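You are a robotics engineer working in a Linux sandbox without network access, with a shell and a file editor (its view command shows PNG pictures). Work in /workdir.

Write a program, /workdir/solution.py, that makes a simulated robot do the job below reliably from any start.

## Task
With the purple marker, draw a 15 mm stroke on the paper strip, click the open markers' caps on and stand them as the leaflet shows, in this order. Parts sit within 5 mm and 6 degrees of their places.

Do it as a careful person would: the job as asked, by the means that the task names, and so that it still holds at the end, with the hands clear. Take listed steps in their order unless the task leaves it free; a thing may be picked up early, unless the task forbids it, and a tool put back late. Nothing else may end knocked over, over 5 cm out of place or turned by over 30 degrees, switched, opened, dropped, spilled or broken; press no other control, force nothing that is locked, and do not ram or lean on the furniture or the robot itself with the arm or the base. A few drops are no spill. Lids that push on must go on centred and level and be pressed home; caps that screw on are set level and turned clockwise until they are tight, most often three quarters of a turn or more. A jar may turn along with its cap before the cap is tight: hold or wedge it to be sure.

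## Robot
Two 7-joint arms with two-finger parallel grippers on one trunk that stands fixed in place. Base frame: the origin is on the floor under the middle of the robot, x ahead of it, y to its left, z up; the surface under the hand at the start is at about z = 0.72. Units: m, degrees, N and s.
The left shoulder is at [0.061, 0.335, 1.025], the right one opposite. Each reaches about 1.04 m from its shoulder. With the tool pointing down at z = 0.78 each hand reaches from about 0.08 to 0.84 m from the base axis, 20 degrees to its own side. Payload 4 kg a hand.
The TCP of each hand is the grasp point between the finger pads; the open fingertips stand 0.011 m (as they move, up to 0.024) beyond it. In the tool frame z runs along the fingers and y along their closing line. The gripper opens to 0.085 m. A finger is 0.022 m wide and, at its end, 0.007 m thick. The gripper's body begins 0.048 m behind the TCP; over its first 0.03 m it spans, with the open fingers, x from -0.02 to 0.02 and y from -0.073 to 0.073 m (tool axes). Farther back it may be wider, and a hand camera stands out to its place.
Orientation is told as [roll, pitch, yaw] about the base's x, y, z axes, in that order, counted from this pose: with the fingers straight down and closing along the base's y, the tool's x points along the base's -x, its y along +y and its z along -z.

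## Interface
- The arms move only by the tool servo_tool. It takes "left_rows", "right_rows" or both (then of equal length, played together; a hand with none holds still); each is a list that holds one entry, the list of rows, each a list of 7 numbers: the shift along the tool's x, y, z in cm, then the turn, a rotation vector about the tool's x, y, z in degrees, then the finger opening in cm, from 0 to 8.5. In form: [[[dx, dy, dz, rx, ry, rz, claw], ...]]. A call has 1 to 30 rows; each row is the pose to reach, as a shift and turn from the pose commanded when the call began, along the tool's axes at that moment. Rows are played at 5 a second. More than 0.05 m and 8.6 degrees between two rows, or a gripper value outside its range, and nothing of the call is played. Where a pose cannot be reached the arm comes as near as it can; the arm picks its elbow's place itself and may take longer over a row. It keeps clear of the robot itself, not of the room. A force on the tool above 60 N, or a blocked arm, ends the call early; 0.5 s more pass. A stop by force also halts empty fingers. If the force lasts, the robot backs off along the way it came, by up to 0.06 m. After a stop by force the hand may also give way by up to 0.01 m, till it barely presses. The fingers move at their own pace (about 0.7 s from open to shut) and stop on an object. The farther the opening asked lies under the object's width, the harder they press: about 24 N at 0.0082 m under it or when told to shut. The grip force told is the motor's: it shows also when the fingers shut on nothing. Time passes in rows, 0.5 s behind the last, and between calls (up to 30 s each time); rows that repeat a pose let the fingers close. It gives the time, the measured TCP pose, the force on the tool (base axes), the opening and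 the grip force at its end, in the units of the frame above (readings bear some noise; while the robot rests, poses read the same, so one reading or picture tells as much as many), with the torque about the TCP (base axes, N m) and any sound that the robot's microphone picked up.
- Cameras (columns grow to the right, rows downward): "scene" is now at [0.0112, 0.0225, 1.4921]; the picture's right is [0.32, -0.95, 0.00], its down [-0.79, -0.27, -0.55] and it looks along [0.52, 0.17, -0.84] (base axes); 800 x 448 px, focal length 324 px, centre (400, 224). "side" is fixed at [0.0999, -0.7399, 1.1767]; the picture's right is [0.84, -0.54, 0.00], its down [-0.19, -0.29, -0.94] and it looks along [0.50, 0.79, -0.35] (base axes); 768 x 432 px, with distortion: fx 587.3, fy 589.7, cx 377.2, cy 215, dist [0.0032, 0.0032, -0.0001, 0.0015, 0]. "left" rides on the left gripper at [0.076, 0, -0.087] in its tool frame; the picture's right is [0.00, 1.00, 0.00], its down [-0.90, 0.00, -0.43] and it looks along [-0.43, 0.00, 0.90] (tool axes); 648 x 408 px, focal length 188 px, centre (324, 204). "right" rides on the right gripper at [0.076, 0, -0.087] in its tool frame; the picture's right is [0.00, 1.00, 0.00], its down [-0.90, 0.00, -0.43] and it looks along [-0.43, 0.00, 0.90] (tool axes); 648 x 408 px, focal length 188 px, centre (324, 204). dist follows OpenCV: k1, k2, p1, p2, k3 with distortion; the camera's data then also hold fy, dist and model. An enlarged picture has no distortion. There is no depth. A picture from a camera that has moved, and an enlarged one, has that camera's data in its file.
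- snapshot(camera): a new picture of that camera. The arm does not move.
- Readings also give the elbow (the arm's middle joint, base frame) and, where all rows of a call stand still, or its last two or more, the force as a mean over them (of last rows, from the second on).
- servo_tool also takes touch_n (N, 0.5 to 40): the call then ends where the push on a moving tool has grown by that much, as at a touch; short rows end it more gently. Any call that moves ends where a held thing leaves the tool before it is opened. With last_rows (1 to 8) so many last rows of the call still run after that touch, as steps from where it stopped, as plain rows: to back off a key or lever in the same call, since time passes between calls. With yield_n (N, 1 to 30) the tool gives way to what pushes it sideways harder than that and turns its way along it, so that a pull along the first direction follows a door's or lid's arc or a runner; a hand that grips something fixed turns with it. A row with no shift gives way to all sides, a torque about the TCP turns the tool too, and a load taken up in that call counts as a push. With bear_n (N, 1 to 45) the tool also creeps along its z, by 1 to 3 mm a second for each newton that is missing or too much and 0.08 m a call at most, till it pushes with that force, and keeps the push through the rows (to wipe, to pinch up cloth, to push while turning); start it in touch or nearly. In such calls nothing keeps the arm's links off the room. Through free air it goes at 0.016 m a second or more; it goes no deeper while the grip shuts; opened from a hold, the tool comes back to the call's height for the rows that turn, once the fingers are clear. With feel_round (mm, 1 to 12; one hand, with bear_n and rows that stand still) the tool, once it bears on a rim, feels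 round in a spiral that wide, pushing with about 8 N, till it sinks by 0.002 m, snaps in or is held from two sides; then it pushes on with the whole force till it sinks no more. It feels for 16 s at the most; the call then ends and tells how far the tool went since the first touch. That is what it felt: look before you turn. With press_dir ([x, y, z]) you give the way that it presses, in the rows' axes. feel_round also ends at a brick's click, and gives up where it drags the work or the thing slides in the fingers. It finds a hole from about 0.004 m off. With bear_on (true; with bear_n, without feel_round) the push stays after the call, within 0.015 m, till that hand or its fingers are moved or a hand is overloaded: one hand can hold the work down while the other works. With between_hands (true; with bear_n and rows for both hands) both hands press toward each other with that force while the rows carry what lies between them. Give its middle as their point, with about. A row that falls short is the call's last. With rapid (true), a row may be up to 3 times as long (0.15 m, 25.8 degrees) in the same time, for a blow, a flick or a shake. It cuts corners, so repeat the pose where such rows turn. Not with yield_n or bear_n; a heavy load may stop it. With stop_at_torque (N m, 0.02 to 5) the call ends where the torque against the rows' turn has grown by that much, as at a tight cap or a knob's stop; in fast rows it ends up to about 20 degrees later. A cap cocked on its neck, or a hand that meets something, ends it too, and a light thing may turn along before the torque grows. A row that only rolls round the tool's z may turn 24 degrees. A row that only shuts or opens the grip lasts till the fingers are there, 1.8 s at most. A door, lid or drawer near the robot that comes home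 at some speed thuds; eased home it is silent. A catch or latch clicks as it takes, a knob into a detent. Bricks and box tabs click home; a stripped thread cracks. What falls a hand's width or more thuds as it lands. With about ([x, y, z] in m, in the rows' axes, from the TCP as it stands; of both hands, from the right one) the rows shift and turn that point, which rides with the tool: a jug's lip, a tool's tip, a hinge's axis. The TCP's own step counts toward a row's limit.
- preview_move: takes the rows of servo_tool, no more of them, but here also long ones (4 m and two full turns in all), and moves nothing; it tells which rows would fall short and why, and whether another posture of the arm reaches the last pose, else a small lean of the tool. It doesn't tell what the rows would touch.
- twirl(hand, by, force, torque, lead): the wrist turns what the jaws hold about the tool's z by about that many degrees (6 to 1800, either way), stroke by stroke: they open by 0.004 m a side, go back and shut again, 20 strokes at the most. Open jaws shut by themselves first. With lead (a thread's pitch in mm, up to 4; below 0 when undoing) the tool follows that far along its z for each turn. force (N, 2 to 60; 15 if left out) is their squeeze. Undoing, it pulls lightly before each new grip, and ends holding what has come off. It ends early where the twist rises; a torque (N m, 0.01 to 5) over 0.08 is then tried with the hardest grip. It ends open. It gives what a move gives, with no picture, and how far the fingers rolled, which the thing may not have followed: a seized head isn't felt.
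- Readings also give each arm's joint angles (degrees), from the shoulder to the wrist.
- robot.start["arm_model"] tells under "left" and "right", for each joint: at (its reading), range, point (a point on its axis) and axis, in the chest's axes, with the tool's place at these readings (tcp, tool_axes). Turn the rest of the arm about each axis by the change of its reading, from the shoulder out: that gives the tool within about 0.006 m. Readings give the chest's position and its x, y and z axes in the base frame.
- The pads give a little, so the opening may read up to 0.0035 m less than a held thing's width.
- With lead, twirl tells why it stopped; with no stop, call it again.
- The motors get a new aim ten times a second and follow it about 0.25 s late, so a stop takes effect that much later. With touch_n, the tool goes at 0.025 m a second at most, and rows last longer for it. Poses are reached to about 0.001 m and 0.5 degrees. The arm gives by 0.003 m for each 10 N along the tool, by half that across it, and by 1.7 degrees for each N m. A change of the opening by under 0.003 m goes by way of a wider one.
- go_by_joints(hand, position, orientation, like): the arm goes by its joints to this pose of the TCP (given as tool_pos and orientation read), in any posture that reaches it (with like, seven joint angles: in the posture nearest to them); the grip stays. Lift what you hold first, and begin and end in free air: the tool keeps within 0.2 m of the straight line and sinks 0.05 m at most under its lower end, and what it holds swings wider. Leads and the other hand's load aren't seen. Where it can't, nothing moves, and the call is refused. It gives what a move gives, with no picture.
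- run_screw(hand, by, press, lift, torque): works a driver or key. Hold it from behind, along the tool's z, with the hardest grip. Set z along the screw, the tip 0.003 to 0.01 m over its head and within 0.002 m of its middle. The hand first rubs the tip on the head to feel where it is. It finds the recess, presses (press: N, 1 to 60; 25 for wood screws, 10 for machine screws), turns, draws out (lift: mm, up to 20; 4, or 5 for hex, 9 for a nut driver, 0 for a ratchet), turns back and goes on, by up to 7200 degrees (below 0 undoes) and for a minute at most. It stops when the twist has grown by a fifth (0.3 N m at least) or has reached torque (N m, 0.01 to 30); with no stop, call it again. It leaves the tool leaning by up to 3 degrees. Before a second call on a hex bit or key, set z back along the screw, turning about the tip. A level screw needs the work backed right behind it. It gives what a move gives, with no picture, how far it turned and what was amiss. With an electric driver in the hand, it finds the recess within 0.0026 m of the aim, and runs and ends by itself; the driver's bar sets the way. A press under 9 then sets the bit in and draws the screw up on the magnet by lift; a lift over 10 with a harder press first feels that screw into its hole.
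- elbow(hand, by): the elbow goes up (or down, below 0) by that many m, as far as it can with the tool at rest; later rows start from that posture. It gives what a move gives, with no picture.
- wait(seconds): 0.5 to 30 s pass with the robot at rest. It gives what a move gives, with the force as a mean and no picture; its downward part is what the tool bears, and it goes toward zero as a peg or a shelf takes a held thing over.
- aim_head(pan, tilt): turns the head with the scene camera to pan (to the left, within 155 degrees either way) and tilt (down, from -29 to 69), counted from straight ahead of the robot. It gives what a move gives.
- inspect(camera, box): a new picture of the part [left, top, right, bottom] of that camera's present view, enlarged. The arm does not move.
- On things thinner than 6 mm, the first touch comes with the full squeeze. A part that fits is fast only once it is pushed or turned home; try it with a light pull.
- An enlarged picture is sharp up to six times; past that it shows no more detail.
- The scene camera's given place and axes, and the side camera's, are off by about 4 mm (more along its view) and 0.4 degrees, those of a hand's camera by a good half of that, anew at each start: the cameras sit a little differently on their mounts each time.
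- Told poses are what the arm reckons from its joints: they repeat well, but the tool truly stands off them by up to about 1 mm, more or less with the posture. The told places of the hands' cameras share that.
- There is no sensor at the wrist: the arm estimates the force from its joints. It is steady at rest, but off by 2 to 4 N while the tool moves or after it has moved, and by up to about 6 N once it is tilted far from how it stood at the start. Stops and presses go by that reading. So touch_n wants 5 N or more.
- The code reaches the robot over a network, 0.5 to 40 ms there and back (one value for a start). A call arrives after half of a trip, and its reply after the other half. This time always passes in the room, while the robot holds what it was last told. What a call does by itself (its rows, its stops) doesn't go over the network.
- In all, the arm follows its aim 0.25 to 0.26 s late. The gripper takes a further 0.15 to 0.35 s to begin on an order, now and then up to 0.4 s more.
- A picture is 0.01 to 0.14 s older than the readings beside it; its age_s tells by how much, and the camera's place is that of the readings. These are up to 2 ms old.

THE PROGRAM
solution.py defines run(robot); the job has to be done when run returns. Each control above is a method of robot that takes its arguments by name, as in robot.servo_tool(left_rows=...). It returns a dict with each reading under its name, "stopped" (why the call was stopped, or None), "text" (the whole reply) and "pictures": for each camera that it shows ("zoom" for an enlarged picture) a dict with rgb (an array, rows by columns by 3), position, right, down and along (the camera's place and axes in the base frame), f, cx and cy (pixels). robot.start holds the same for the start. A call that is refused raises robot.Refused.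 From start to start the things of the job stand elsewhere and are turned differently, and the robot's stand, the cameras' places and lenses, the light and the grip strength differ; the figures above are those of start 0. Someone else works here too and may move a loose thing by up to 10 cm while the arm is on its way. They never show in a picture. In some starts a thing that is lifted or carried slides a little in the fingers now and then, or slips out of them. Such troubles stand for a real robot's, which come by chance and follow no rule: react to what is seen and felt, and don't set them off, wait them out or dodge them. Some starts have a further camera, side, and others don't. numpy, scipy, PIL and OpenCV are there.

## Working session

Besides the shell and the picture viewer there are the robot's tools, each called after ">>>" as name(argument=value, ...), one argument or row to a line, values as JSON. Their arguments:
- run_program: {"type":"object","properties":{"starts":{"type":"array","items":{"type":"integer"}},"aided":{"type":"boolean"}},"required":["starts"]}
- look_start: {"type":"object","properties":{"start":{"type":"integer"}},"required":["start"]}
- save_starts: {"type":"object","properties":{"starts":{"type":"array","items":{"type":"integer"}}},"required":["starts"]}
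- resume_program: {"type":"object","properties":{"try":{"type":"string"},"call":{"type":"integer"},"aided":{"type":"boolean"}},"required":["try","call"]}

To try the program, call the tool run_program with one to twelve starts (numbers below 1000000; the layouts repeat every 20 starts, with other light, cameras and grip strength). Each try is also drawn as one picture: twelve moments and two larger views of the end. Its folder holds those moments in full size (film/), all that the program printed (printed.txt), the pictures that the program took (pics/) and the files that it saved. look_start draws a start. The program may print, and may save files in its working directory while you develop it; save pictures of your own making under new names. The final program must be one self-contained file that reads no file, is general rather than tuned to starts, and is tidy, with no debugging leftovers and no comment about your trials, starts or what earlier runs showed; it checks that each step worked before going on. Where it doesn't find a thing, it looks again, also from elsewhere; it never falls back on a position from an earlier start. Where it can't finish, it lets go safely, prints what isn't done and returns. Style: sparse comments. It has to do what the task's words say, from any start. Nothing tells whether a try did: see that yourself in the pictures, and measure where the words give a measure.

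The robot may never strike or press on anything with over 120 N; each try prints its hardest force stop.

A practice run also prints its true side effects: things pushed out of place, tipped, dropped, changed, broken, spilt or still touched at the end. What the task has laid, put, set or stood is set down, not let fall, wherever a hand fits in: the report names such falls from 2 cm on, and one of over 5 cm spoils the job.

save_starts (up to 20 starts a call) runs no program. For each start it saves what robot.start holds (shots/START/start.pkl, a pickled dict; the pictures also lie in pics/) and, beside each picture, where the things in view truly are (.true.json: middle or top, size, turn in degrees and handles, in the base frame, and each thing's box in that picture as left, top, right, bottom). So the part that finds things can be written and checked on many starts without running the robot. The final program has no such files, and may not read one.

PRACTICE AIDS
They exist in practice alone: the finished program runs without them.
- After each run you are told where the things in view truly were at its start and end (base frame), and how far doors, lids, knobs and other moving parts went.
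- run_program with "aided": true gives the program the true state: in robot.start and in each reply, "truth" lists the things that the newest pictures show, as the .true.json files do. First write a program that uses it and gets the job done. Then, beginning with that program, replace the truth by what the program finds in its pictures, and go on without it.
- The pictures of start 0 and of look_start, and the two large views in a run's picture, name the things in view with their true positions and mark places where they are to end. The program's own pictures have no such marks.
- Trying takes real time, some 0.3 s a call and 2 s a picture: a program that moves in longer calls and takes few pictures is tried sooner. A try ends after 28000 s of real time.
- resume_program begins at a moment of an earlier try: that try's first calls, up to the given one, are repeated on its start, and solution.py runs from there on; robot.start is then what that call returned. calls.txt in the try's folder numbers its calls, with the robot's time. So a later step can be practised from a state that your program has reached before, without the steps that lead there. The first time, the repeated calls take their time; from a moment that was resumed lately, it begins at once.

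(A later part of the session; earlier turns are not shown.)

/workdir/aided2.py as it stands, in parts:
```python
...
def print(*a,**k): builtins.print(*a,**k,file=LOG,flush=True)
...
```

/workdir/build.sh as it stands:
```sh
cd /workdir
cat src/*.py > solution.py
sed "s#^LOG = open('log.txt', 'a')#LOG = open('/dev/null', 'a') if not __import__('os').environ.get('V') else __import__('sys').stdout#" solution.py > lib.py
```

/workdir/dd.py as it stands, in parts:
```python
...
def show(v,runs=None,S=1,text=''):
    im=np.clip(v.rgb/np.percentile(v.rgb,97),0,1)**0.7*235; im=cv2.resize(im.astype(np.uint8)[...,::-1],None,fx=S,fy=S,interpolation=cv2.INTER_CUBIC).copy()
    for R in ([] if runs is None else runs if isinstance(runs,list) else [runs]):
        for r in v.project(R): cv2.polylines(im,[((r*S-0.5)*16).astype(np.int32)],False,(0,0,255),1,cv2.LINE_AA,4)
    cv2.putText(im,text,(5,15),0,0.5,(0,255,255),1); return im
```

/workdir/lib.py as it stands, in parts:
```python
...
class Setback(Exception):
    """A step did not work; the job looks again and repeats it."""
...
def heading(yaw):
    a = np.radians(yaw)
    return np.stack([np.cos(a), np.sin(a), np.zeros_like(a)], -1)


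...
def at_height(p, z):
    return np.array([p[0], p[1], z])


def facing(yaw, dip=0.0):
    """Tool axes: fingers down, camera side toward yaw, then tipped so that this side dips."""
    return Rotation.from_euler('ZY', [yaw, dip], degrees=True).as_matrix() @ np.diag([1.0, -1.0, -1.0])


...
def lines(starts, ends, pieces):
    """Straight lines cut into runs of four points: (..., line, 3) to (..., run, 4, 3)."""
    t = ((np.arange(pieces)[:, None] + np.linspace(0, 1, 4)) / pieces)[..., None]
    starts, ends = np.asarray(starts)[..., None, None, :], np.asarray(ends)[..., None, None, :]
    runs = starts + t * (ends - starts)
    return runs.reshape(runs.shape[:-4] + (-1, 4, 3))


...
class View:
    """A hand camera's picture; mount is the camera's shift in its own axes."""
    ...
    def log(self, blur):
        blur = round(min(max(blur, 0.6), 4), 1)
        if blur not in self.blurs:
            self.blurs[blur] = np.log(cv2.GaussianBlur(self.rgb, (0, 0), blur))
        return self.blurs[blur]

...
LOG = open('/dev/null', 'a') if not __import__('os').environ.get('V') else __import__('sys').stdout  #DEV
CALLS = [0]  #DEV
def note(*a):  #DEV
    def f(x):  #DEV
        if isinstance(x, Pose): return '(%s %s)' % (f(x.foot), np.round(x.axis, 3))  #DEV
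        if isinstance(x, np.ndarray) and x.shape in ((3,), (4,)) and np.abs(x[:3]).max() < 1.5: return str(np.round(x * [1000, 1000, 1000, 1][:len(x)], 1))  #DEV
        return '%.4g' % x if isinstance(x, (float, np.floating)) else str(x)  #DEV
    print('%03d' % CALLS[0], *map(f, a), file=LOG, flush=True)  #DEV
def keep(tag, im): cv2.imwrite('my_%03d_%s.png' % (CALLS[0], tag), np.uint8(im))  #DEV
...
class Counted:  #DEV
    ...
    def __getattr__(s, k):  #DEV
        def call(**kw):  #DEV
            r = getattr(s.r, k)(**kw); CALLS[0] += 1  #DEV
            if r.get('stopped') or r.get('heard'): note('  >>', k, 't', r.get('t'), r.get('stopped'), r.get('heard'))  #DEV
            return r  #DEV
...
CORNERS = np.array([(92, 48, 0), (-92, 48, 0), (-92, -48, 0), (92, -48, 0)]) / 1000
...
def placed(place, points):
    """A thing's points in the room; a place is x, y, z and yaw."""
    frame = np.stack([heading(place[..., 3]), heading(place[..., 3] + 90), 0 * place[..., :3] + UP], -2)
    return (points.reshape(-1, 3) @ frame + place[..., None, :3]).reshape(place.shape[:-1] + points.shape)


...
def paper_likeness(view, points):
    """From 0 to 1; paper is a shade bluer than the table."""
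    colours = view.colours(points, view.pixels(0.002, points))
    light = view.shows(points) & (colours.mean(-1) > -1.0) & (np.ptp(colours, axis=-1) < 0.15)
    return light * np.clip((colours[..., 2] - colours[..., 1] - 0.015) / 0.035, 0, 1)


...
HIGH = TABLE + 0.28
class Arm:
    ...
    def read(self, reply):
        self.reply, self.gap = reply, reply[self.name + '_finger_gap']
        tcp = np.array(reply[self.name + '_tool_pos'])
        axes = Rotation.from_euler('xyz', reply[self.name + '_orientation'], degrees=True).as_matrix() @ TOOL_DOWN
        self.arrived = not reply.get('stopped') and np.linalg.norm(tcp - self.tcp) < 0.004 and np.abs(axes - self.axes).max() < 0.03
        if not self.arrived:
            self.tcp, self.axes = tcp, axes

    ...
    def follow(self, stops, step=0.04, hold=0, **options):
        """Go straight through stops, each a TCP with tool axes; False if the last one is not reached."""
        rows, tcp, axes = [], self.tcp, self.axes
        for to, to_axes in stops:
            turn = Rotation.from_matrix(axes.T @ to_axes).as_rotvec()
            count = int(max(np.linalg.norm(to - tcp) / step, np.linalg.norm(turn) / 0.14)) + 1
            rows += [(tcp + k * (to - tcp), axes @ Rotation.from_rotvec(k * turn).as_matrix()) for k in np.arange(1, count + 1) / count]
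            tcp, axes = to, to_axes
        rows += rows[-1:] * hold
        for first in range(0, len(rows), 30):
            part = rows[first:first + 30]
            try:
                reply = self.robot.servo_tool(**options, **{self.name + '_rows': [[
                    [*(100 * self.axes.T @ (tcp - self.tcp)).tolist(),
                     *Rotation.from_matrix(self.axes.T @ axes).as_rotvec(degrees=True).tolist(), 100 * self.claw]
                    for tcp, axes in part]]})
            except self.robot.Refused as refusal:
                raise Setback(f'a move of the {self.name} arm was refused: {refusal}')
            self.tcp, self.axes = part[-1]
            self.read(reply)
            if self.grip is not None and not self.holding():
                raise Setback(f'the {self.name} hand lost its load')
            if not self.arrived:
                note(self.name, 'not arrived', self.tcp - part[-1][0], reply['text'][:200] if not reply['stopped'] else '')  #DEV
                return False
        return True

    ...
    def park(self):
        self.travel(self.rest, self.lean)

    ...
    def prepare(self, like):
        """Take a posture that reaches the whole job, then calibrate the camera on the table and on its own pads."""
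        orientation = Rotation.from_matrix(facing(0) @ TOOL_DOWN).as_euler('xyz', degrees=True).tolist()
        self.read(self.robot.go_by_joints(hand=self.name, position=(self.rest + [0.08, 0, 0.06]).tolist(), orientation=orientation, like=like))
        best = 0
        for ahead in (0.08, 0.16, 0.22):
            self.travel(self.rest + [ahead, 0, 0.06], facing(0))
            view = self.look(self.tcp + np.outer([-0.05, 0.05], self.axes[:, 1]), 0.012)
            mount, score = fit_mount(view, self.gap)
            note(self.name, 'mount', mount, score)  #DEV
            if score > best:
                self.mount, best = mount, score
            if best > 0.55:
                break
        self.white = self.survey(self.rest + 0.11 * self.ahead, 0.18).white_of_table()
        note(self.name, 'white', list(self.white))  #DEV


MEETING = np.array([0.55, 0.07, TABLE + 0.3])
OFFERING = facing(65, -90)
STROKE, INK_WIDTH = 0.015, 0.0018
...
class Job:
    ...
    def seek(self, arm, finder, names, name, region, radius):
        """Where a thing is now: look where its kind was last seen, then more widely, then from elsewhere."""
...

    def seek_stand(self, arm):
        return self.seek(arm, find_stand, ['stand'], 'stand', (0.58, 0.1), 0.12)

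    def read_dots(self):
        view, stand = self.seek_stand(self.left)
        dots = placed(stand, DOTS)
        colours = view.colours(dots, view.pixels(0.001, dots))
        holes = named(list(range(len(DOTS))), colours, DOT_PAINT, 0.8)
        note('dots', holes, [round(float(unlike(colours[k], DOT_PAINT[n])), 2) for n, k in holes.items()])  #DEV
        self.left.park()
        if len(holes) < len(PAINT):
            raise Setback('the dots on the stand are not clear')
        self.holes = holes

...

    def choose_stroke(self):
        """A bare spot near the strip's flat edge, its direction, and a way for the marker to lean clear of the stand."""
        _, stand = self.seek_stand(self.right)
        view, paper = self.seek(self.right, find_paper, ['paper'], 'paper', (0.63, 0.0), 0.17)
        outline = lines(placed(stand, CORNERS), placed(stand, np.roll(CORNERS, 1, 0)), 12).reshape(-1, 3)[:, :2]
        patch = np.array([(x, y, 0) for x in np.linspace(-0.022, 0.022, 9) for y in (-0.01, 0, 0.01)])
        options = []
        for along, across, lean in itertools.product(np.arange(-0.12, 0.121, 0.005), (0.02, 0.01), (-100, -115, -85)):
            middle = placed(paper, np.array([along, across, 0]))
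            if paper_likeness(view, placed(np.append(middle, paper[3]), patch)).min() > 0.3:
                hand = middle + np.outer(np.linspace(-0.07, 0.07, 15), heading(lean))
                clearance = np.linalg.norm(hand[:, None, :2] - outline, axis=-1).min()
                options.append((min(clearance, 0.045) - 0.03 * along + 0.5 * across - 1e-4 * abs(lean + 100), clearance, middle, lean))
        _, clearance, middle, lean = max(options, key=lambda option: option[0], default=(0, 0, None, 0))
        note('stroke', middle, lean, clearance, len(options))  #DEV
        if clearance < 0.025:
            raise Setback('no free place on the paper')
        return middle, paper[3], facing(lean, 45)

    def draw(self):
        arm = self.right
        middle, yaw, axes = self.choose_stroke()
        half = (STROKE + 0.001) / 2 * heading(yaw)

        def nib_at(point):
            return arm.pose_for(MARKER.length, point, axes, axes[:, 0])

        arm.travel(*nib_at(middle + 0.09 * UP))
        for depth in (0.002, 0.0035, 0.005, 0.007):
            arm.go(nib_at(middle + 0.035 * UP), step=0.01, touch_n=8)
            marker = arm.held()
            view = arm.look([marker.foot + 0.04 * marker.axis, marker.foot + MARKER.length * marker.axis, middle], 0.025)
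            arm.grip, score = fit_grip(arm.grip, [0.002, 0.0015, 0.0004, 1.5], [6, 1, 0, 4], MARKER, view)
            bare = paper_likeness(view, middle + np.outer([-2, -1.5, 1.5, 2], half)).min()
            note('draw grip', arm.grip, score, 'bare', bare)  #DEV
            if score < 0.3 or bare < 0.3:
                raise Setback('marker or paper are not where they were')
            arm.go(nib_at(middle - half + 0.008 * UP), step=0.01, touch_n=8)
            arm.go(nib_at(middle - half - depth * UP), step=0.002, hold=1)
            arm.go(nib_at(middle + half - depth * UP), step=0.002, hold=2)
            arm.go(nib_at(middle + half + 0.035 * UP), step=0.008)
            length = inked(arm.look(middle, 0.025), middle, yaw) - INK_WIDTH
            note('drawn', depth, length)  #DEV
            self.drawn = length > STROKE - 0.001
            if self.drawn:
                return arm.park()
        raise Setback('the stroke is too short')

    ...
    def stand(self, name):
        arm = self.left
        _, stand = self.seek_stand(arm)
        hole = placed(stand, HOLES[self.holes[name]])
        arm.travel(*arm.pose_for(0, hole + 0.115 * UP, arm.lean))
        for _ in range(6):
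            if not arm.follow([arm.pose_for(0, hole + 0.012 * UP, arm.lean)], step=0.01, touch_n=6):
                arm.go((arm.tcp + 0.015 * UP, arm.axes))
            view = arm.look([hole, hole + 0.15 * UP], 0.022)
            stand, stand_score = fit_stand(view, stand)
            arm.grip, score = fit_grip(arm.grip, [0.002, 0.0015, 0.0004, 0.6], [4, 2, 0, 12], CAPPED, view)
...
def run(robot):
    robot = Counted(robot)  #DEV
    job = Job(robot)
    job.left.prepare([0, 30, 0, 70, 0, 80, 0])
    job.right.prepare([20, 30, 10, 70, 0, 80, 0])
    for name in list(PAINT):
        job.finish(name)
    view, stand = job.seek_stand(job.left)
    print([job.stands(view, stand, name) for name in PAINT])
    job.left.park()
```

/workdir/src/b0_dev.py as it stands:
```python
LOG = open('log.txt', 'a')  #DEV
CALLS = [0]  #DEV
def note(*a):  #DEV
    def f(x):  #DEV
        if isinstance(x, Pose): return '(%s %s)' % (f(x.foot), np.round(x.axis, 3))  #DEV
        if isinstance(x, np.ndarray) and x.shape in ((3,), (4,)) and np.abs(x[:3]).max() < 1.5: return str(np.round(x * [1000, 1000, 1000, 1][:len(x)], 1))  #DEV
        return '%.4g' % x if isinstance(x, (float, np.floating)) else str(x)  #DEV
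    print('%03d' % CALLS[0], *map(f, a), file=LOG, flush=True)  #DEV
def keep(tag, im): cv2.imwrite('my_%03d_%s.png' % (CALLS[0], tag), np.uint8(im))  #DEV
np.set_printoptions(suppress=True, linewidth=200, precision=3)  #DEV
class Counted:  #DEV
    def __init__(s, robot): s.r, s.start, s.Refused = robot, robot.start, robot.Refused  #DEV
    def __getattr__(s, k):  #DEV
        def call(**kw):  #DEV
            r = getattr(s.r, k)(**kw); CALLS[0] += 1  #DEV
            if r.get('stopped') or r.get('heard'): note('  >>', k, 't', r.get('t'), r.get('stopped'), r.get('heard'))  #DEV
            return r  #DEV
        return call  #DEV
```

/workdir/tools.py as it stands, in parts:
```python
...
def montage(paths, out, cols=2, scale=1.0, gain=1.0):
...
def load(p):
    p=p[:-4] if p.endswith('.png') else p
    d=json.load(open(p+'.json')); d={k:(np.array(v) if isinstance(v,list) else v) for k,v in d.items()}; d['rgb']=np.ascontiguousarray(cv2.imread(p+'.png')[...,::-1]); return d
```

View /workdir/tmp/a.png

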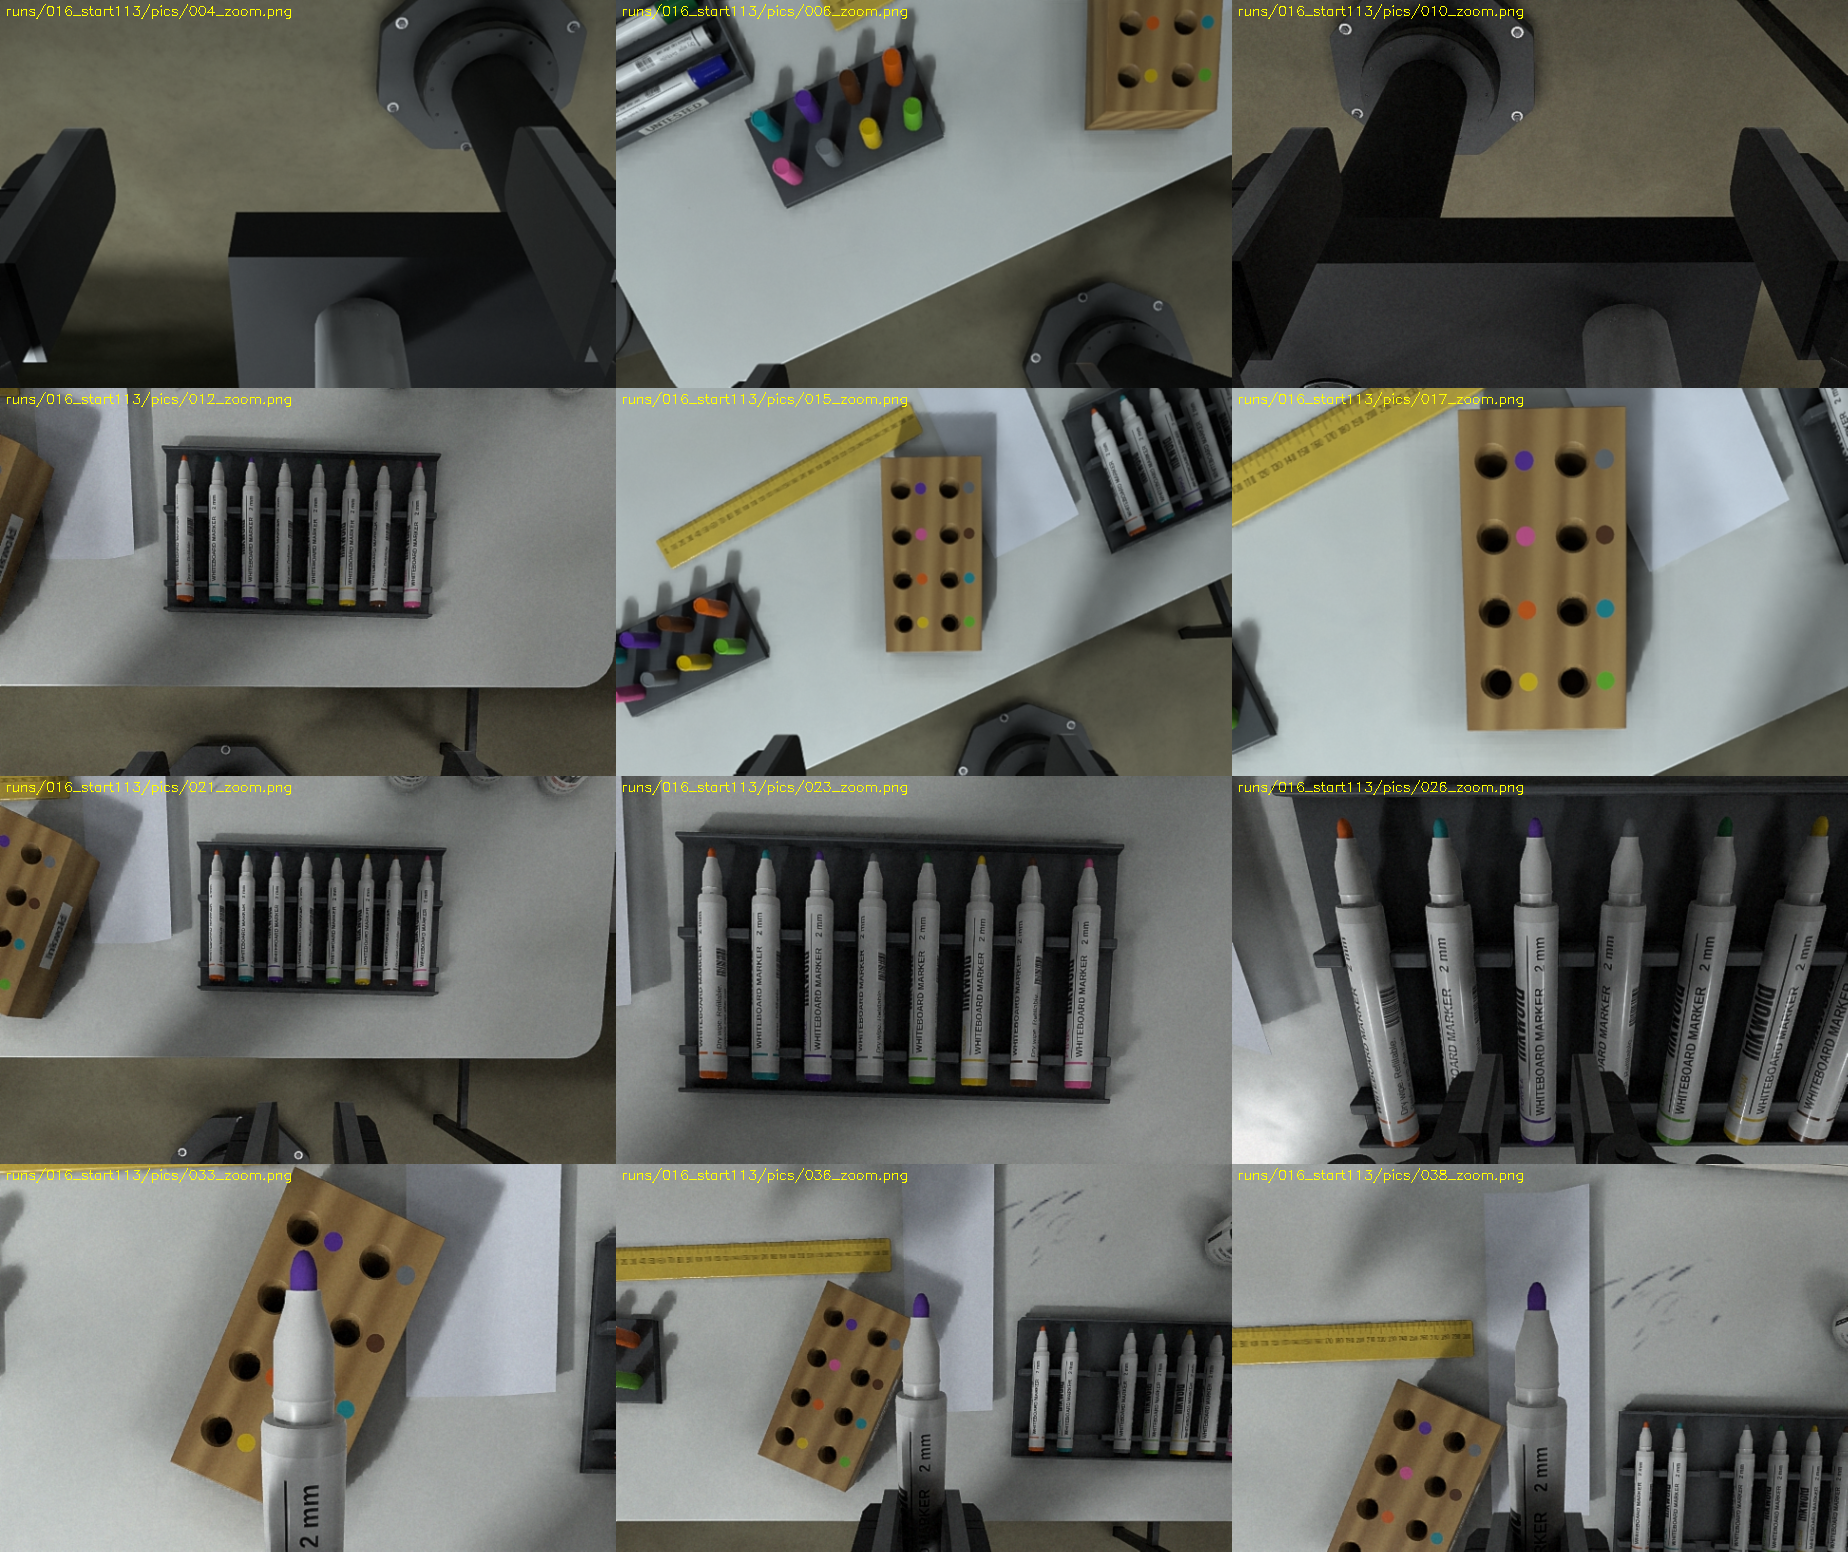

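```bash
cd /workdir && python3 -c "
import pickle;print({k:v*1000 for k,v in pickle.load(open('runs/014_start113/mount.pkl','rb')).items()})"; python3 - <<'EOF'
s=open('/workdir/src/g_job.py').read()
i=s.index('    def choose_stroke'); j=s.index('    def draw(')
s=s[:i]+'''    def choose_stroke(self):
        """A bare spot near the strip's flat edge, its direction, and tool axes that lean the marker clear of the stand."""
        _, stand = self.seek_stand()
        view, paper = self.seek(self.left, find_paper, ['paper'], 'paper', (0.65, 0.0), 0.18)
        self.left.park()
        outline = lines(placed(stand, CORNERS), placed(stand, np.roll(CORNERS, 1, 0)), 12).reshape(-1, 3)[:, :2]
        patch = np.array([(x, y, 0) for x in np.linspace(-0.022, 0.022, 9) for y in (-0.01, 0, 0.01)])
        options = []
        for along, across, lean in itertools.product(np.arange(-0.11, 0.121, 0.005), (0.02, 0.01), (-85, -100, -115, -130)):
            middle = placed(paper, np.array([along, across, 0]))
            wrist = at_height(middle + 0.16 * heading(lean), HIGH + 0.22)
            bare = paper_likeness(view, placed(np.append(middle, paper[3]), patch)).min() > 0.3
            if bare and np.linalg.norm(wrist - RIGHT_SHOULDER) < 0.71:
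                hand = middle + np.outer(np.linspace(-0.07, 0.07, 15), heading(lean))
                clearance = np.linalg.norm(hand[:, None, :2] - outline, axis=-1).min()
                options.append((min(clearance, 0.04) - 0.03 * along + 0.5 * across - 1e-4 * abs(lean + 100), clearance, middle, lean))
        _, clearance, middle, lean = max(options, key=lambda option: option[0], default=(0, 0, None, 0))
        note('stroke', middle, lean, clearance, len(options))  #DEV
        if clearance < 0.025:
            raise Setback('no free place on the paper')
        return middle, paper[3], facing(lean, 45)

'''+s[j:]
s=s.replace('''    def seek_stand(self, arm):
        return self.seek(arm, find_stand''','''    def seek_stand(self):
        return self.seek(self.left, find_stand''')
s=s.replace('self.seek_stand(self.left)','self.seek_stand()').replace('self.seek_stand(arm)','self.seek_stand()').replace('job.seek_stand(job.left)','job.seek_stand()')
s=s.replace("OFFERING = ","RIGHT_SHOULDER = np.array([0.061, -0.335, 1.025])\nOFFERING = ")
open('/workdir/src/g_job.py','w').write(s)
s=open('/workdir/src/b0_dev.py').read()
s=s.replace("CALLS = [0]","CALLS = [0, -1]").replace("print('%03d' % CALLS[0],","print('%03d/p%d' % tuple(CALLS),").replace("CALLS[0] += 1","CALLS[0] += 1; CALLS[1] += k == 'inspect'")
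open('/workdir/src/b0_dev.py','w').write(s)
s=open('/workdir/src/f_arm.py').read()
s=s.replace("note(self.name, 'white', list(self.white))","note(self.name, 'white', self.white.tolist(), 'mount', self.mount.tolist())")
s=s.replace("reply['text'][:200] if not reply['stopped'] else ''","reply[self.name + '_joint angles'] if not reply['stopped'] else ''")
open('/workdir/src/f_arm.py','w').write(s)
EOF
cat > rv.py <<'EOF'
# run viewer: Run('016_start113')(k, 'left') -> View of k-th zoom picture; CLI: python3 rv.py run cols scale k k k
from lib import *
from tools import *
from dd import show
import re,sys,time
class Run:
    def __init__(s,name):
        s.dir=sorted(glob.glob(f'runs/{name}*'))[-1] if not name.startswith('runs') else name; s.P=sorted(glob.glob(s.dir+'/pics/*zoom.png'),key=lambda p:int(p.split('/')[-1].split('_')[0]))
        s.log=open(s.dir+'/log.txt').read(); s.cal={m[0]:(eval(m[2]),eval(m[1])) for m in re.findall(r'(left|right) white (\[.*?\]) mount (\[.*?\])',s.log)}
    def __call__(s,k,arm='left'): return View(load(s.P[k]),*s.cal.get(arm,()))
if __name__=='__main__':
    r=Run(sys.argv[1]); montage([show(r(int(k)),None,1,k) for k in sys.argv[4:]],'tmp/a.png',int(sys.argv[2]),float(sys.argv[3]))
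EOF
sh build.sh
```

```text
{'L': array([-0.16669899,  0.68982499,  3.6       ]), 'R': array([1.13239004, 0.67586606, 3.09521404])}
```

>>> run_program(
  starts=[113,106],
)

```text
start 113: the program crashed; ended at 712 s after 418 calls; force stops 1, the hardest at 60 N; side effects: none; picture: runs/017_start113/film.png
truly, at the start (base frame, m): purple marker middle [0.598, -0.187, 0.738], turned -91.0 degrees; paper strip middle [0.725, -0.028, 0.724], its own corners [[0.576, 0.018, 0.722], [0.577, -0.076, 0.736], [0.874, -0.072, 0.733], [0.873, 0.023, 0.721]], 100% lying open; bamboo stand middle [0.596, 0.085, 0.743], turned -24.0 degrees; yellow marker middle [0.596, -0.28, 0.738], turned -91.0 degrees; orange marker middle [0.6, -0.125, 0.738], turned -91.0 degrees; pink marker middle [0.595, -0.342, 0.738], turned -91.0 degrees; lime marker middle [0.597, -0.249, 0.738], turned -91.0 degrees; teal marker middle [0.599, -0.156, 0.738], turned -91.0 degrees; brown marker middle [0.595, -0.309, 0.738], turned -91.0 degrees; grey marker middle [0.598, -0.218, 0.738], turned -91.0 degrees; yellow marker cap middle [0.609, 0.356, 0.745], turned -91.0 degrees; orange marker cap middle [0.652, 0.313, 0.745], turned -91.0 degrees; pink marker cap middle [0.611, 0.44, 0.745], turned -91.0 degrees; purple marker cap middle [0.654, 0.397, 0.745], turned -91.0 degrees; lime marker cap middle [0.608, 0.314, 0.745], turned -91.0 degrees; teal marker cap middle [0.655, 0.439, 0.745], turned -91.0 degrees
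truly, at the end (base frame, m): purple marker middle [0.665, 0.086, 0.794], turned 33.0 degrees; paper strip middle [0.725, -0.028, 0.724], its own corners [[0.576, 0.018, 0.722], [0.577, -0.076, 0.736], [0.874, -0.072, 0.732], [0.873, 0.023, 0.721]], 100% lying open; bamboo stand middle [0.596, 0.085, 0.743], turned -24.0 degrees; yellow marker middle [0.55, 0.137, 0.794], turned 28.0 degrees; orange marker middle [0.589, 0.119, 0.794], turned -18.0 degrees; pink marker middle [0.626, 0.103, 0.794], turned 10.0 degrees; lime marker middle [0.531, 0.095, 0.794], turned 9.0 degrees; teal marker middle [0.569, 0.078, 0.794], turned 9.0 degrees; brown marker middle [0.547, 0.088, 0.832], turned -31.0 degrees; grey marker middle [0.597, -0.219, 0.738], turned -91.0 degrees; yellow marker cap middle [0.55, 0.137, 0.849], turned -91.0 degrees; orange marker cap middle [0.589, 0.119, 0.849], turned -91.0 degrees; pink marker cap middle [0.626, 0.103, 0.849], turned -91.0 degrees; purple marker cap middle [0.665, 0.086, 0.849], turned -90.0 degrees; lime marker cap middle [0.531, 0.095, 0.849], turned -91.0 degrees; teal marker cap middle [0.569, 0.078, 0.849], turned -91.0 degrees
brown: the left arm did not get there: stopped in row 4 (left hand): the force on the tool passed its limit at 60 N (the readings are from after the stop); the commanded pose is now the measured one; looking again
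brown: the brown marker does not go into its hole; looking again
brown: the brown marker does not stand in its hole; looking again
brown: the left fingers missed; looking again
brown: the left fingers missed; looking again
brown: the left fingers missed; looking again
Traceback (most recent call last):
  File "solution.py", line 858, in run
    job.finish(name)
    ~~~~~~~~~~^^^^^^
  File "solution.py", line 849, in finish
    raise Setback(name)
<run_path>.Setback: brown

start 106: the program crashed; ended at 652 s after 362 calls; force stops 0; side effects: none; picture: runs/017_start106/film.png
truly, at the start (base frame, m): purple marker middle [0.529, -0.279, 0.738], turned -90.0 degrees; paper strip middle [0.675, -0.078, 0.728], its own corners [[0.526, -0.034, 0.724], [0.536, -0.114, 0.769], [0.824, -0.12, 0.742], [0.821, -0.026, 0.724]], 96% lying open; bamboo stand middle [0.628, -0.003, 0.743], turned 104.0 degrees; yellow marker middle [0.528, -0.372, 0.738], turned -90.0 degrees; orange marker middle [0.529, -0.217, 0.738], turned -90.0 degrees; pink marker middle [0.528, -0.434, 0.738], turned -90.0 degrees; lime marker middle [0.529, -0.341, 0.738], turned -90.0 degrees; teal marker middle [0.529, -0.248, 0.738], turned -90.0 degrees; brown marker middle [0.528, -0.402, 0.738], turned -90.0 degrees; grey marker middle [0.529, -0.31, 0.738], turned -90.0 degrees; yellow marker cap middle [0.529, 0.264, 0.745], turned -90.0 degrees; orange marker cap middle [0.573, 0.222, 0.745], turned -90.0 degrees; pink marker cap middle [0.53, 0.348, 0.745], turned -90.0 degrees; purple marker cap middle [0.573, 0.306, 0.745], turned -90.0 degrees; lime marker cap middle [0.529, 0.222, 0.745], turned -90.0 degrees; teal marker cap middle [0.574, 0.348, 0.745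], turned -90.0 degrees
truly, at the end (base frame, m): purple marker middle [0.584, 0.05, 0.794], turned 36.0 degrees; paper strip middle [0.647, -0.097, 0.73], its own corners [[0.511, -0.027, 0.749], [0.527, -0.105, 0.794], [0.78, -0.171, 0.735], [0.798, -0.079, 0.72]], 91% lying open; bamboo stand middle [0.631, -0.002, 0.743], turned 106.0 degrees; yellow marker middle [0.619, -0.071, 0.794], turned 32.0 degrees; orange marker middle [0.608, -0.031, 0.794], turned -17.0 degrees; pink marker middle [0.596, 0.009, 0.794], turned 10.0 degrees; lime marker middle [0.663, -0.058, 0.794], turned 10.0 degrees; teal marker middle [0.651, -0.018, 0.794], turned 9.0 degrees; brown marker middle [0.64, 0.022, 0.794], turned -34.0 degrees; grey marker middle [0.628, 0.063, 0.794], turned -14.0 degrees; yellow marker cap middle [0.619, -0.072, 0.849], turned -89.0 degrees; orange marker cap middle [0.607, -0.031, 0.849], turned -89.0 degrees; pink marker cap middle [0.595, 0.009, 0.849], turned -89.0 degrees; purple marker cap middle [0.583, 0.049, 0.849], turned -88.0 degrees; lime marker cap middle [0.663, -0.058, 0.85], turned -89.0 degrees; teal marker cap middle [0.651, -0.018, 0.85], turned -90.0 degrees
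Traceback (most recent call last):
  File "solution.py", line 859, in run
    view, stand = job.seek_stand()
                  ~~~~~~~~~~~~~~^^
  File "solution.py", line 644, in seek_stand
    return self.seek(self.left, find_stand, ['stand'], 'stand', (0.58, 0.1), 0.12)
           ~~~~~~~~~^^^^^^^^^^^^^^^^^^^^^^^^^^^^^^^^^^^^^^^^^^^^^^^^^^^^^^^^^^^^^^
  File "solution.py", line 641, in seek
    raise Setback(f'{name} not found')
<run_path>.Setback: stand not found
```

```bash
cd /workdir && f(){ grep -v -E "  marker |cap \[" $1 | cut -c1-230; }; f runs/017_start113/log.txt | sed -n '1,48p'; echo ...; f runs/017_start113/log.txt | grep -A45 "brown cap close" | head -60
```

```text
003/p0 left mount [-0.2  0.7  3.3] 0.5813
005/p1 left white [0.9595375722543352, 1.0196463654223968, 1.021153846153846] mount [-0.00022438456951849028, 0.000727697601175639, 0.00329920288392744]
008/p2 right mount [1.1 0.7 2.9] 0.6007
010/p3 right white [0.9896907216494845, 1.0106609808102345, 0.9979591836734694] mount [0.001080134965733929, 0.0006611712670371968, 0.0028892798290959055]
012/p4 stand [595.5  83.7 765.9 -23.8] [0.65, 0.53, 0.49, 0.44, 0.47, 0.44, 0.48, 0.42, 0.41, 0.4]
014/p5 stand [595.9  83.3 765.4 -23.9] [0.64, 0.47, 0.4, 0.38, 0.38, 0.34, 0.49, 0.35, 0.56, 0.42, 0.39, 0.31, 0.3, 0.27, 0.35, 0.3]
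014/p5 dots {'purple': 0, 'yellow': 3, 'orange': 2, 'pink': 1, 'lime': 7, 'teal': 6, 'brown': 5, 'grey': 4} [0.16, 0.35, 0.25, 0.11, 0.15, 0.38, 0.13, 0.09]
021/p8 purple marker close [ 597.7 -186.9  738.4   -1.4] 0.7484 purple 0.1614
024/p8 right gap 0.0152
027/p9 stand [595.8  83.4 765.5 -23.9] [0.64, 0.47, 0.39, 0.35, 0.49, 0.36, 0.54, 0.4, 0.36, 0.3, 0.34, 0.3, 0.3, 0.27]
029/p10 paper [720. -32. 721.   3.] 0.9234
031/p11 paper [720. -32. 721.   3.] 0.9465
032/p11 stroke [719. -12. 721.] -100 0.04243 257
035/p12 draw grip ([-57.6   0.1  14.1] [1.    0.    0.021]) 0.5347 bare 1
040/p13 ink tint [-5.5 51.7 73.7  0.1] [[ 33  37  12  71 572]]
040/p13 drawn 0.002 0.01595
047/p16 purple cap close [653.4 395.9 728. ] 0.5253 0.6327 purple 0.1047
050/p16 left gap 0.0167
056/p18 meet ([-57.6  -0.1  12.9] [1.    0.    0.009]) 0.5346 ([-8. -0. 36.] [ 0.348  0.    -0.937]) 0.6071
058/p18   >> servo_tool t 113.6 None snap
058/p18 left not arrived [ 0.9 -0.   6.9] [11.9, 22.4, -25.0, 88.5, 16.4, 51.5, -16.6]
058/p18 click [  1.2   0.2 -31. ] snap [-3.1, -1.2, 12.6]
064/p19 stand [595.9  83.5 765.4 -23.9] [0.64, 0.47, 0.38, 0.35, 0.49, 0.35, 0.55, 0.41, 0.39, 0.32, 0.3, 0.28, 0.34, 0.31]
067/p20 purple hole [596.   83.4 766.2 -24.2] 0.6193 ([-44.3  -0.5 133.8] [ 0.348  0.    -0.938]) 0.5404 off [ 0.2 -0.6 10.6]
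069/p20   >> servo_tool t 137.8 stopped in row 7 (left hand): the force on the tool changed by as much as was asked; the commanded pose now lies on the row's line, as far along as the tool got None
069/p20 left not arrived [0.3 1.2 7.7] 
069/p20 depth 0.03779 [-0.4, -0.8, 1.5]
072/p21 purple stands [-1.3  1.1  0. ] 0.5346 purple
077/p23 yellow cap close [608.2 354.9 728. ] 0.6378 0.749 yellow 0.3137
080/p23 left gap 0.0167
086/p25 yellow marker close [ 595.5 -280.   738.7   -1.5] 0.7608 yellow 0.08309
089/p25 right gap 0.0152
094/p27 meet ([-57.4  -0.   14.2] [ 1.    -0.     0.001]) 0.5539 ([-7.5 -0.1 36.2] [ 0.336  0.    -0.942]) 0.6582
096/p27   >> servo_tool t 184.2 None snap
096/p27 left not arrived [0.4 0.2 6.5] [3.5, 24.4, -36.9, 88.4, 22.6, 52.9, -21.0]
096/p27 click [  0.8  -0.  -31.4] snap [-0.9, -0.2, 12.3]
102/p28 stand [595.8  83.5 765.3 -23.8] [0.62, 0.46, 0.39, 0.35, 0.49, 0.37, 0.54, 0.39, 0.37, 0.31, 0.3, 0.28, 0.32, 0.28]
105/p29 yellow hole [595.6  83.6 765.4 -24. ] 0.6491 ([-42.6   0.1 135. ] [ 0.334  0.    -0.943]) 0.5993 off [ 0.2 -0.7 10.4]
107/p29   >> servo_tool t 207.8 stopped in row 7 (left hand): the force on the tool changed by as much as was asked; the commanded pose now lies on the row's line, as far along as the tool got None
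107/p29 left not arrived [1.  0.4 8. ] 
107/p29 depth 0.03752 [-0.5, -1.6, 2.5]
110/p30 yellow stands [-1.  -0.2  0. ] 0.6155 yellow
115/p32 orange cap close [651.7 312.2 728. ] 0.5682 0.6918 orange 0.3472
118/p32 left gap 0.0167
124/p34 orange marker close [ 599.1 -124.9  738.1   -1.4] 0.7437 orange 0.2082
127/p34 right gap 0.0152
132/p36 meet ([-57.5   0.1  12.9] [ 1.    -0.     0.003]) 0.5485 ([-7.8  0.  35.9] [ 0.35  -0.    -0.937]) 0.644
134/p36   >> servo_tool t 256.1 None snap
...
267/p68 brown cap close [652.3 353.8 728. ] 0.5058 0.5512 brown 0.2394
270/p68 left gap 0.0163
276/p70 brown marker close [ 594.4 -311.2  738.8   -1.4] 0.7282 brown 0.1405
279/p70 right gap 0.0152
284/p72 meet ([-58.1   0.2  14.3] [ 1.    -0.     0.006]) 0.5617 ([-7.9  0.  36.6] [ 0.341  0.    -0.94 ]) 0.6547
286/p72   >> servo_tool t 541.3 stopped in row 10 (left hand): the force on the tool changed by as much as was asked; the commanded pose now lies on the row's line, as far along as the tool got snap
286/p72 left not arrived [0.5 0.4 7. ] 
286/p72 click [  0.4   0.2 -31. ] snap [0.4, -1.0, 5.3]
287/p72 right not arrived [ 0.4 -1.7 -5. ] [28.5, 57.3, 16.5, 120.7, -135.6, 97.3, 167.8]
292/p73 stand [556.7 100.4 766.  -23.9] [0.41, 0.32]
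294/p74 stand None []
296/p75 stand [556.6 100.4 766.2 -23.8] [0.43, 0.35]
298/p76 stand None []
300/p77 stand None []
302/p78 stand [595.9  82.9 765.5 -24.2] [0.52, 0.39]
304/p79 stand [557.3 100.2 766.2 -24. ] [0.41, 0.31]
306/p79   >> servo_tool t 569.7 stopped in row 3 (left hand): the force on the tool changed by as much as was asked; the commanded pose now lies on the row's line, as far along as the tool got None
306/p79 left not arrived [ 1.   0.9 88.2] 
308/p80 brown hole [557.5  99.7 765.9 -24. ] 0.5788 ([-43.2   0.3 133.7] [ 0.344  0.    -0.939]) 0.503 off [  1.1   1.4 115.8]
309/p80   >> servo_tool t 572 stopped in row 4 (left hand): the force on the tool passed its limit at 60 N (the readings are from after the stop); the commanded pose is now the measured one None
309/p80 left not arrived [ 5.1 -3.7 52.4] 
309/p80 SETBACK brown the left arm did not get there: stopped in row 4 (left hand): the force on the tool passed its limit at 60 N (the readings are from after the stop); the commanded pose is now the measured one
315/p81 stand None []
317/p82 stand None []
319/p83 stand None []
321/p84 stand [596.1  82.7 765.8 -24.3] [0.51, 0.39]
323/p85 stand [557.2 100.5 766.3 -23.9] [0.4, 0.3]
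325/p85   >> servo_tool t 595.6 stopped in row 7 (left hand): the force on the tool changed by as much as was asked; the commanded pose now lies on the row's line, as far along as the tool got None
325/p85 left not arrived [ 0.8  1.  45.5] 
327/p86 brown hole [557.6 100.5 765.7 -24.4] 0.5813 ([-37.7   0.1 135.5] [ 0.324  0.    -0.946]) 0.3793 off [ 5.3 -1.3 73.8]
328/p86   >> servo_tool t 598.3 stopped in row 3 (left hand): the force on the tool changed by as much as was asked; the commanded pose now lies on the row's line, as far along as the tool got None
328/p86 left not arrived [ 2.4  0.4 46.3] 
330/p87 brown hole [557.8 100.2 765.8 -24.4] 0.5875 ([-34.3  -0.  132.6] [ 0.313  0.    -0.95 ]) 0.3791 off [ 5.3 -1.  76.9]
331/p87   >> servo_tool t 601.1 stopped in row 3 (left hand): the force on the tool changed by as much as was asked; the commanded pose now lies on the row's line, as far along as the tool got None
331/p87 left not arrived [ 2.2 -0.1 50.1] 
333/p88 brown hole [557.9 100.3 765.5 -24.4] 0.5821 ([-31.   -0.6 130.9] [ 0.293  0.    -0.956]) 0.4103 off [ 6.7 -1.8 79.1]
334/p88   >> servo_tool t 603.7 stopped in row 3 (left hand): the force on the tool changed by as much as was asked; the commanded pose now lies on the row's line, as far along as the tool got None
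334/p88 left not arrived [ 2.7  1.2 52.7] 
336/p89 brown hole [557.2  99.7 765.7 -23.8] 0.5667 ([-30.8  -0.7 131.1] [ 0.29   0.    -0.957]) 0.4319 off [ 6.  -1.2 79.2]
337/p89   >> servo_tool t 606.3 stopped in row 3 (left hand): the force on the tool changed by as much as was asked; the commanded pose now lies on the row's line, as far along as the tool got None
337/p89 left not arrived [ 2.7  1.1 52.3] 
339/p90 brown hole [557.3  99.6 766.  -23.9] 0.5389 ([-29.4  -0.5 132.6] [ 0.274  0.    -0.962]) 0.405 off [ 5.9 -1.4 78. ]
340/p90   >> servo_tool t 609 stopped in row 3 (left hand): the force on the tool changed by as much as was asked; the commanded pose now lies on the row's line, as far along as the tool got None
340/p90 left not arrived [ 1.5  1.6 50.7] 
342/p91 brown hole [557.4  99.8 765.5 -23.8] 0.5298 ([-30.5  -0.6 132.7] [ 0.28  0.   -0.96]) 0.4121 off [ 3.5 -1.  78.2]
342/p91 SETBACK brown the brown marker does not go into its hole
--
386/p106 brown cap close [626.6 384.6 728. ] 0.3951 0.4548 brown 0.6951
389/p106 left gap 0
390/p106 SETBACK brown the left fingers missed
398/p108 brown cap close [626.6 384.6 728. ] 0.3864 0.4282 brown 0.694
401/p108 left gap 0
402/p108 SETBACK brown the left fingers missed
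410/p110 brown cap close [626.5 385.3 728. ] 0.3911 0.4771 brown 0.6984
413/p110 left gap 0
414/p110 SETBACK brown the left fingers missed
```

```bash
cd /workdir && f(){ grep -v -E "  marker |cap \[" $1 | cut -c1-230; }; f runs/017_start106/log.txt | sed -n '1,36p'; echo ...; grep -E " stand \[| stand None" runs/017_start106/log.txt | cut -c1-150
```

```text
003/p0 left mount [0.  1.2 0.4] 0.5491
005/p1 left mount [-0.  0. -0.] 0.558
007/p2 left white [0.9902200488997555, 1.0238663484486874, 0.9861111111111112] mount [-5.246125455606122e-06, 1.6675277037268565e-05, -1.1211226883142492e-05]
010/p3 right mount [ 0.2 -2.  -1.7] 0.6296
012/p4 right white [0.9482288828337875, 1.0363636363636364, 1.015209125475285] mount [0.00022076877449346156, -0.0019927214442341918, -0.0016966202602620916]
014/p5 stand [629.7  -4.9 766.8 104.7] [0.59, 0.48, 0.45, 0.37, 0.39, 0.4, 0.4, 0.35, 0.48, 0.41]
016/p6 stand [628.8  -4.5 766.4 104.4] [0.61, 0.47, 0.4, 0.38, 0.46, 0.36, 0.39, 0.34, 0.38, 0.4, 0.45, 0.34, 0.32, 0.26]
016/p6 dots {'purple': 0, 'yellow': 3, 'orange': 2, 'pink': 1, 'lime': 7, 'teal': 6, 'brown': 5, 'grey': 4} [0.07, 0.37, 0.22, 0.09, 0.18, 0.39, 0.08, 0.05]
023/p9 purple marker close [ 528.9 -280.1  738.8   -0.2] 0.7321 purple 0.06027
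026/p9 right gap 0.0151
029/p10 stand [629.   -4.3 766.3 104.4] [0.61, 0.48, 0.39, 0.33, 0.45, 0.36, 0.39, 0.38, 0.45, 0.34, 0.32, 0.27, 0.32, 0.27]
031/p11 paper [678. -80. 721.   0.] 0.5333
033/p12 paper [686. -78. 721.   0.] 0.5426
034/p12 stroke [746. -58. 721.] -100 0.04284 69
037/p13 draw grip ([-58.7  -0.1  14.9] [1.    0.    0.015]) 0.4663 bare 1
042/p14 ink tint [-4.2 49.1 70.5  0.2] [[ 25  33  13  75 578]]
042/p14 drawn 0.002 0.01695
049/p17 purple cap close [573.7 305.5 728. ] 0.5091 0.6099 purple 0.1052
052/p17 left gap 0.0168
058/p19 meet ([-58.8  -0.3  16. ] [1.    0.    0.002]) 0.5393 ([-8.  -0.1 36.4] [ 0.342  0.    -0.94 ]) 0.6377
060/p19   >> servo_tool t 113.5 None snap
060/p19 left not arrived [-0.1 -0.4  6.9] [11.4, 22.6, -26.4, 88.4, 17.9, 51.9, -18.0]
060/p19 click [  0.5   0.  -31.1] snap [-2.3, 0.6, 12.4]
066/p20 stand [628.8  -4.  766.3 104.6] [0.61, 0.49, 0.38, 0.34, 0.4, 0.38, 0.45, 0.36, 0.45, 0.34, 0.31, 0.26, 0.28, 0.26]
069/p21 purple hole [629.8  -4.1 766.2 104.8] 0.5939 ([-43.4   0.1 133.8] [ 0.343  0.    -0.939]) 0.5857 off [ 0.3  1.4 12.3]
071/p21   >> servo_tool t 135.9 stopped in row 7 (left hand): the force on the tool changed by as much as was asked; the commanded pose now lies on the row's line, as far along as the tool got None
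071/p21 left not arrived [ 0.8 -0.4  8.4] 
071/p21 depth 0.03715 [-2.8, 1.0, 2.8]
074/p22 purple stands [-1.6  0.3  0. ] 0.5607 purple
079/p24 yellow cap close [529.1 263.7 728. ] 0.6132 0.7336 yellow 0.4532
082/p24 left gap 0.0168
088/p26 yellow marker close [ 528.4 -372.9  738.4   -0.1] 0.765 yellow 0.02627
091/p26 right gap 0.0151
096/p28 meet ([-58.2  -0.4  16.6] [1.    0.    0.002]) 0.495 ([-7.9 -0.1 35.6] [ 0.348  0.    -0.938]) 0.6554
098/p28   >> servo_tool t 181.4 None snap
098/p28 left not arrived [ 0.4 -0.6  6.9] [3.0, 24.4, -37.2, 88.8, 22.6, 52.5, -20.9]
...
014/p5 stand [629.7  -4.9 766.8 104.7] [0.59, 0.48, 0.45, 0.37, 0.39, 0.4, 0.4, 0.35, 0.48, 0.41]
016/p6 stand [628.8  -4.5 766.4 104.4] [0.61, 0.47, 0.4, 0.38, 0.46, 0.36, 0.39, 0.34, 0.38, 0.4, 0.45, 0.34, 0.32, 0.26]
029/p10 stand [629.   -4.3 766.3 104.4] [0.61, 0.48, 0.39, 0.33, 0.45, 0.36, 0.39, 0.38, 0.45, 0.34, 0.32, 0.27, 0.32, 0.27]
066/p20 stand [628.8  -4.  766.3 104.6] [0.61, 0.49, 0.38, 0.34, 0.4, 0.38, 0.45, 0.36, 0.45, 0.34, 0.31, 0.26, 0.28, 0.26]
104/p29 stand [629.   -4.2 766.4 104.7] [0.59, 0.46, 0.38, 0.34, 0.37, 0.37, 0.45, 0.36, 0.43, 0.33, 0.29, 0.27, 0.31, 0.28]
142/p38 stand [629.3  -4.1 766.3 105. ] [0.58, 0.45, 0.46, 0.37, 0.36, 0.37, 0.37, 0.35, 0.43, 0.33, 0.29, 0.26, 0.3, 0.29]
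180/p47 stand [629.6  -3.5 766.6 105.4] [0.57, 0.43, 0.45, 0.35, 0.34, 0.37, 0.35, 0.36, 0.42, 0.32, 0.31, 0.27, 0.3, 0.29]
218/p56 stand [629.9  -3.4 766.5 105.8] [0.56, 0.41, 0.34, 0.35, 0.42, 0.32, 0.32, 0.36, 0.41, 0.3]
261/p67 stand [630.7  -3.6 766.4 106.2] [0.54, 0.38, 0.32, 0.35, 0.33, 0.34, 0.4, 0.29, 0.25, 0.26]
299/p76 stand [630.8  -3.1 766.4 106.6] [0.52, 0.38, 0.32, 0.34, 0.31, 0.33, 0.39, 0.29]
339/p86 stand [630.4  -2.8 766.4 106.6] [0.51, 0.35, 0.29, 0.34, 0.29, 0.32, 0.37, 0.26]
350/p89 stand [618.9  37.2 766.8 106.9] [0.35, 0.25]
352/p90 stand [619.8  -6.9 766.3 286.2] [0.32, 0.34]
354/p91 stand [613.   30.4 766.5 287.6] [0.26, 0.27]
356/p92 stand None []
358/p93 stand None []
360/p94 stand None []
362/p95 stand None []
```

```bash
cd /workdir && python3 rv.py 017_start106 3 0.95 12 13 14 20 38 86 89 21 22
```

```text
(no output)
```

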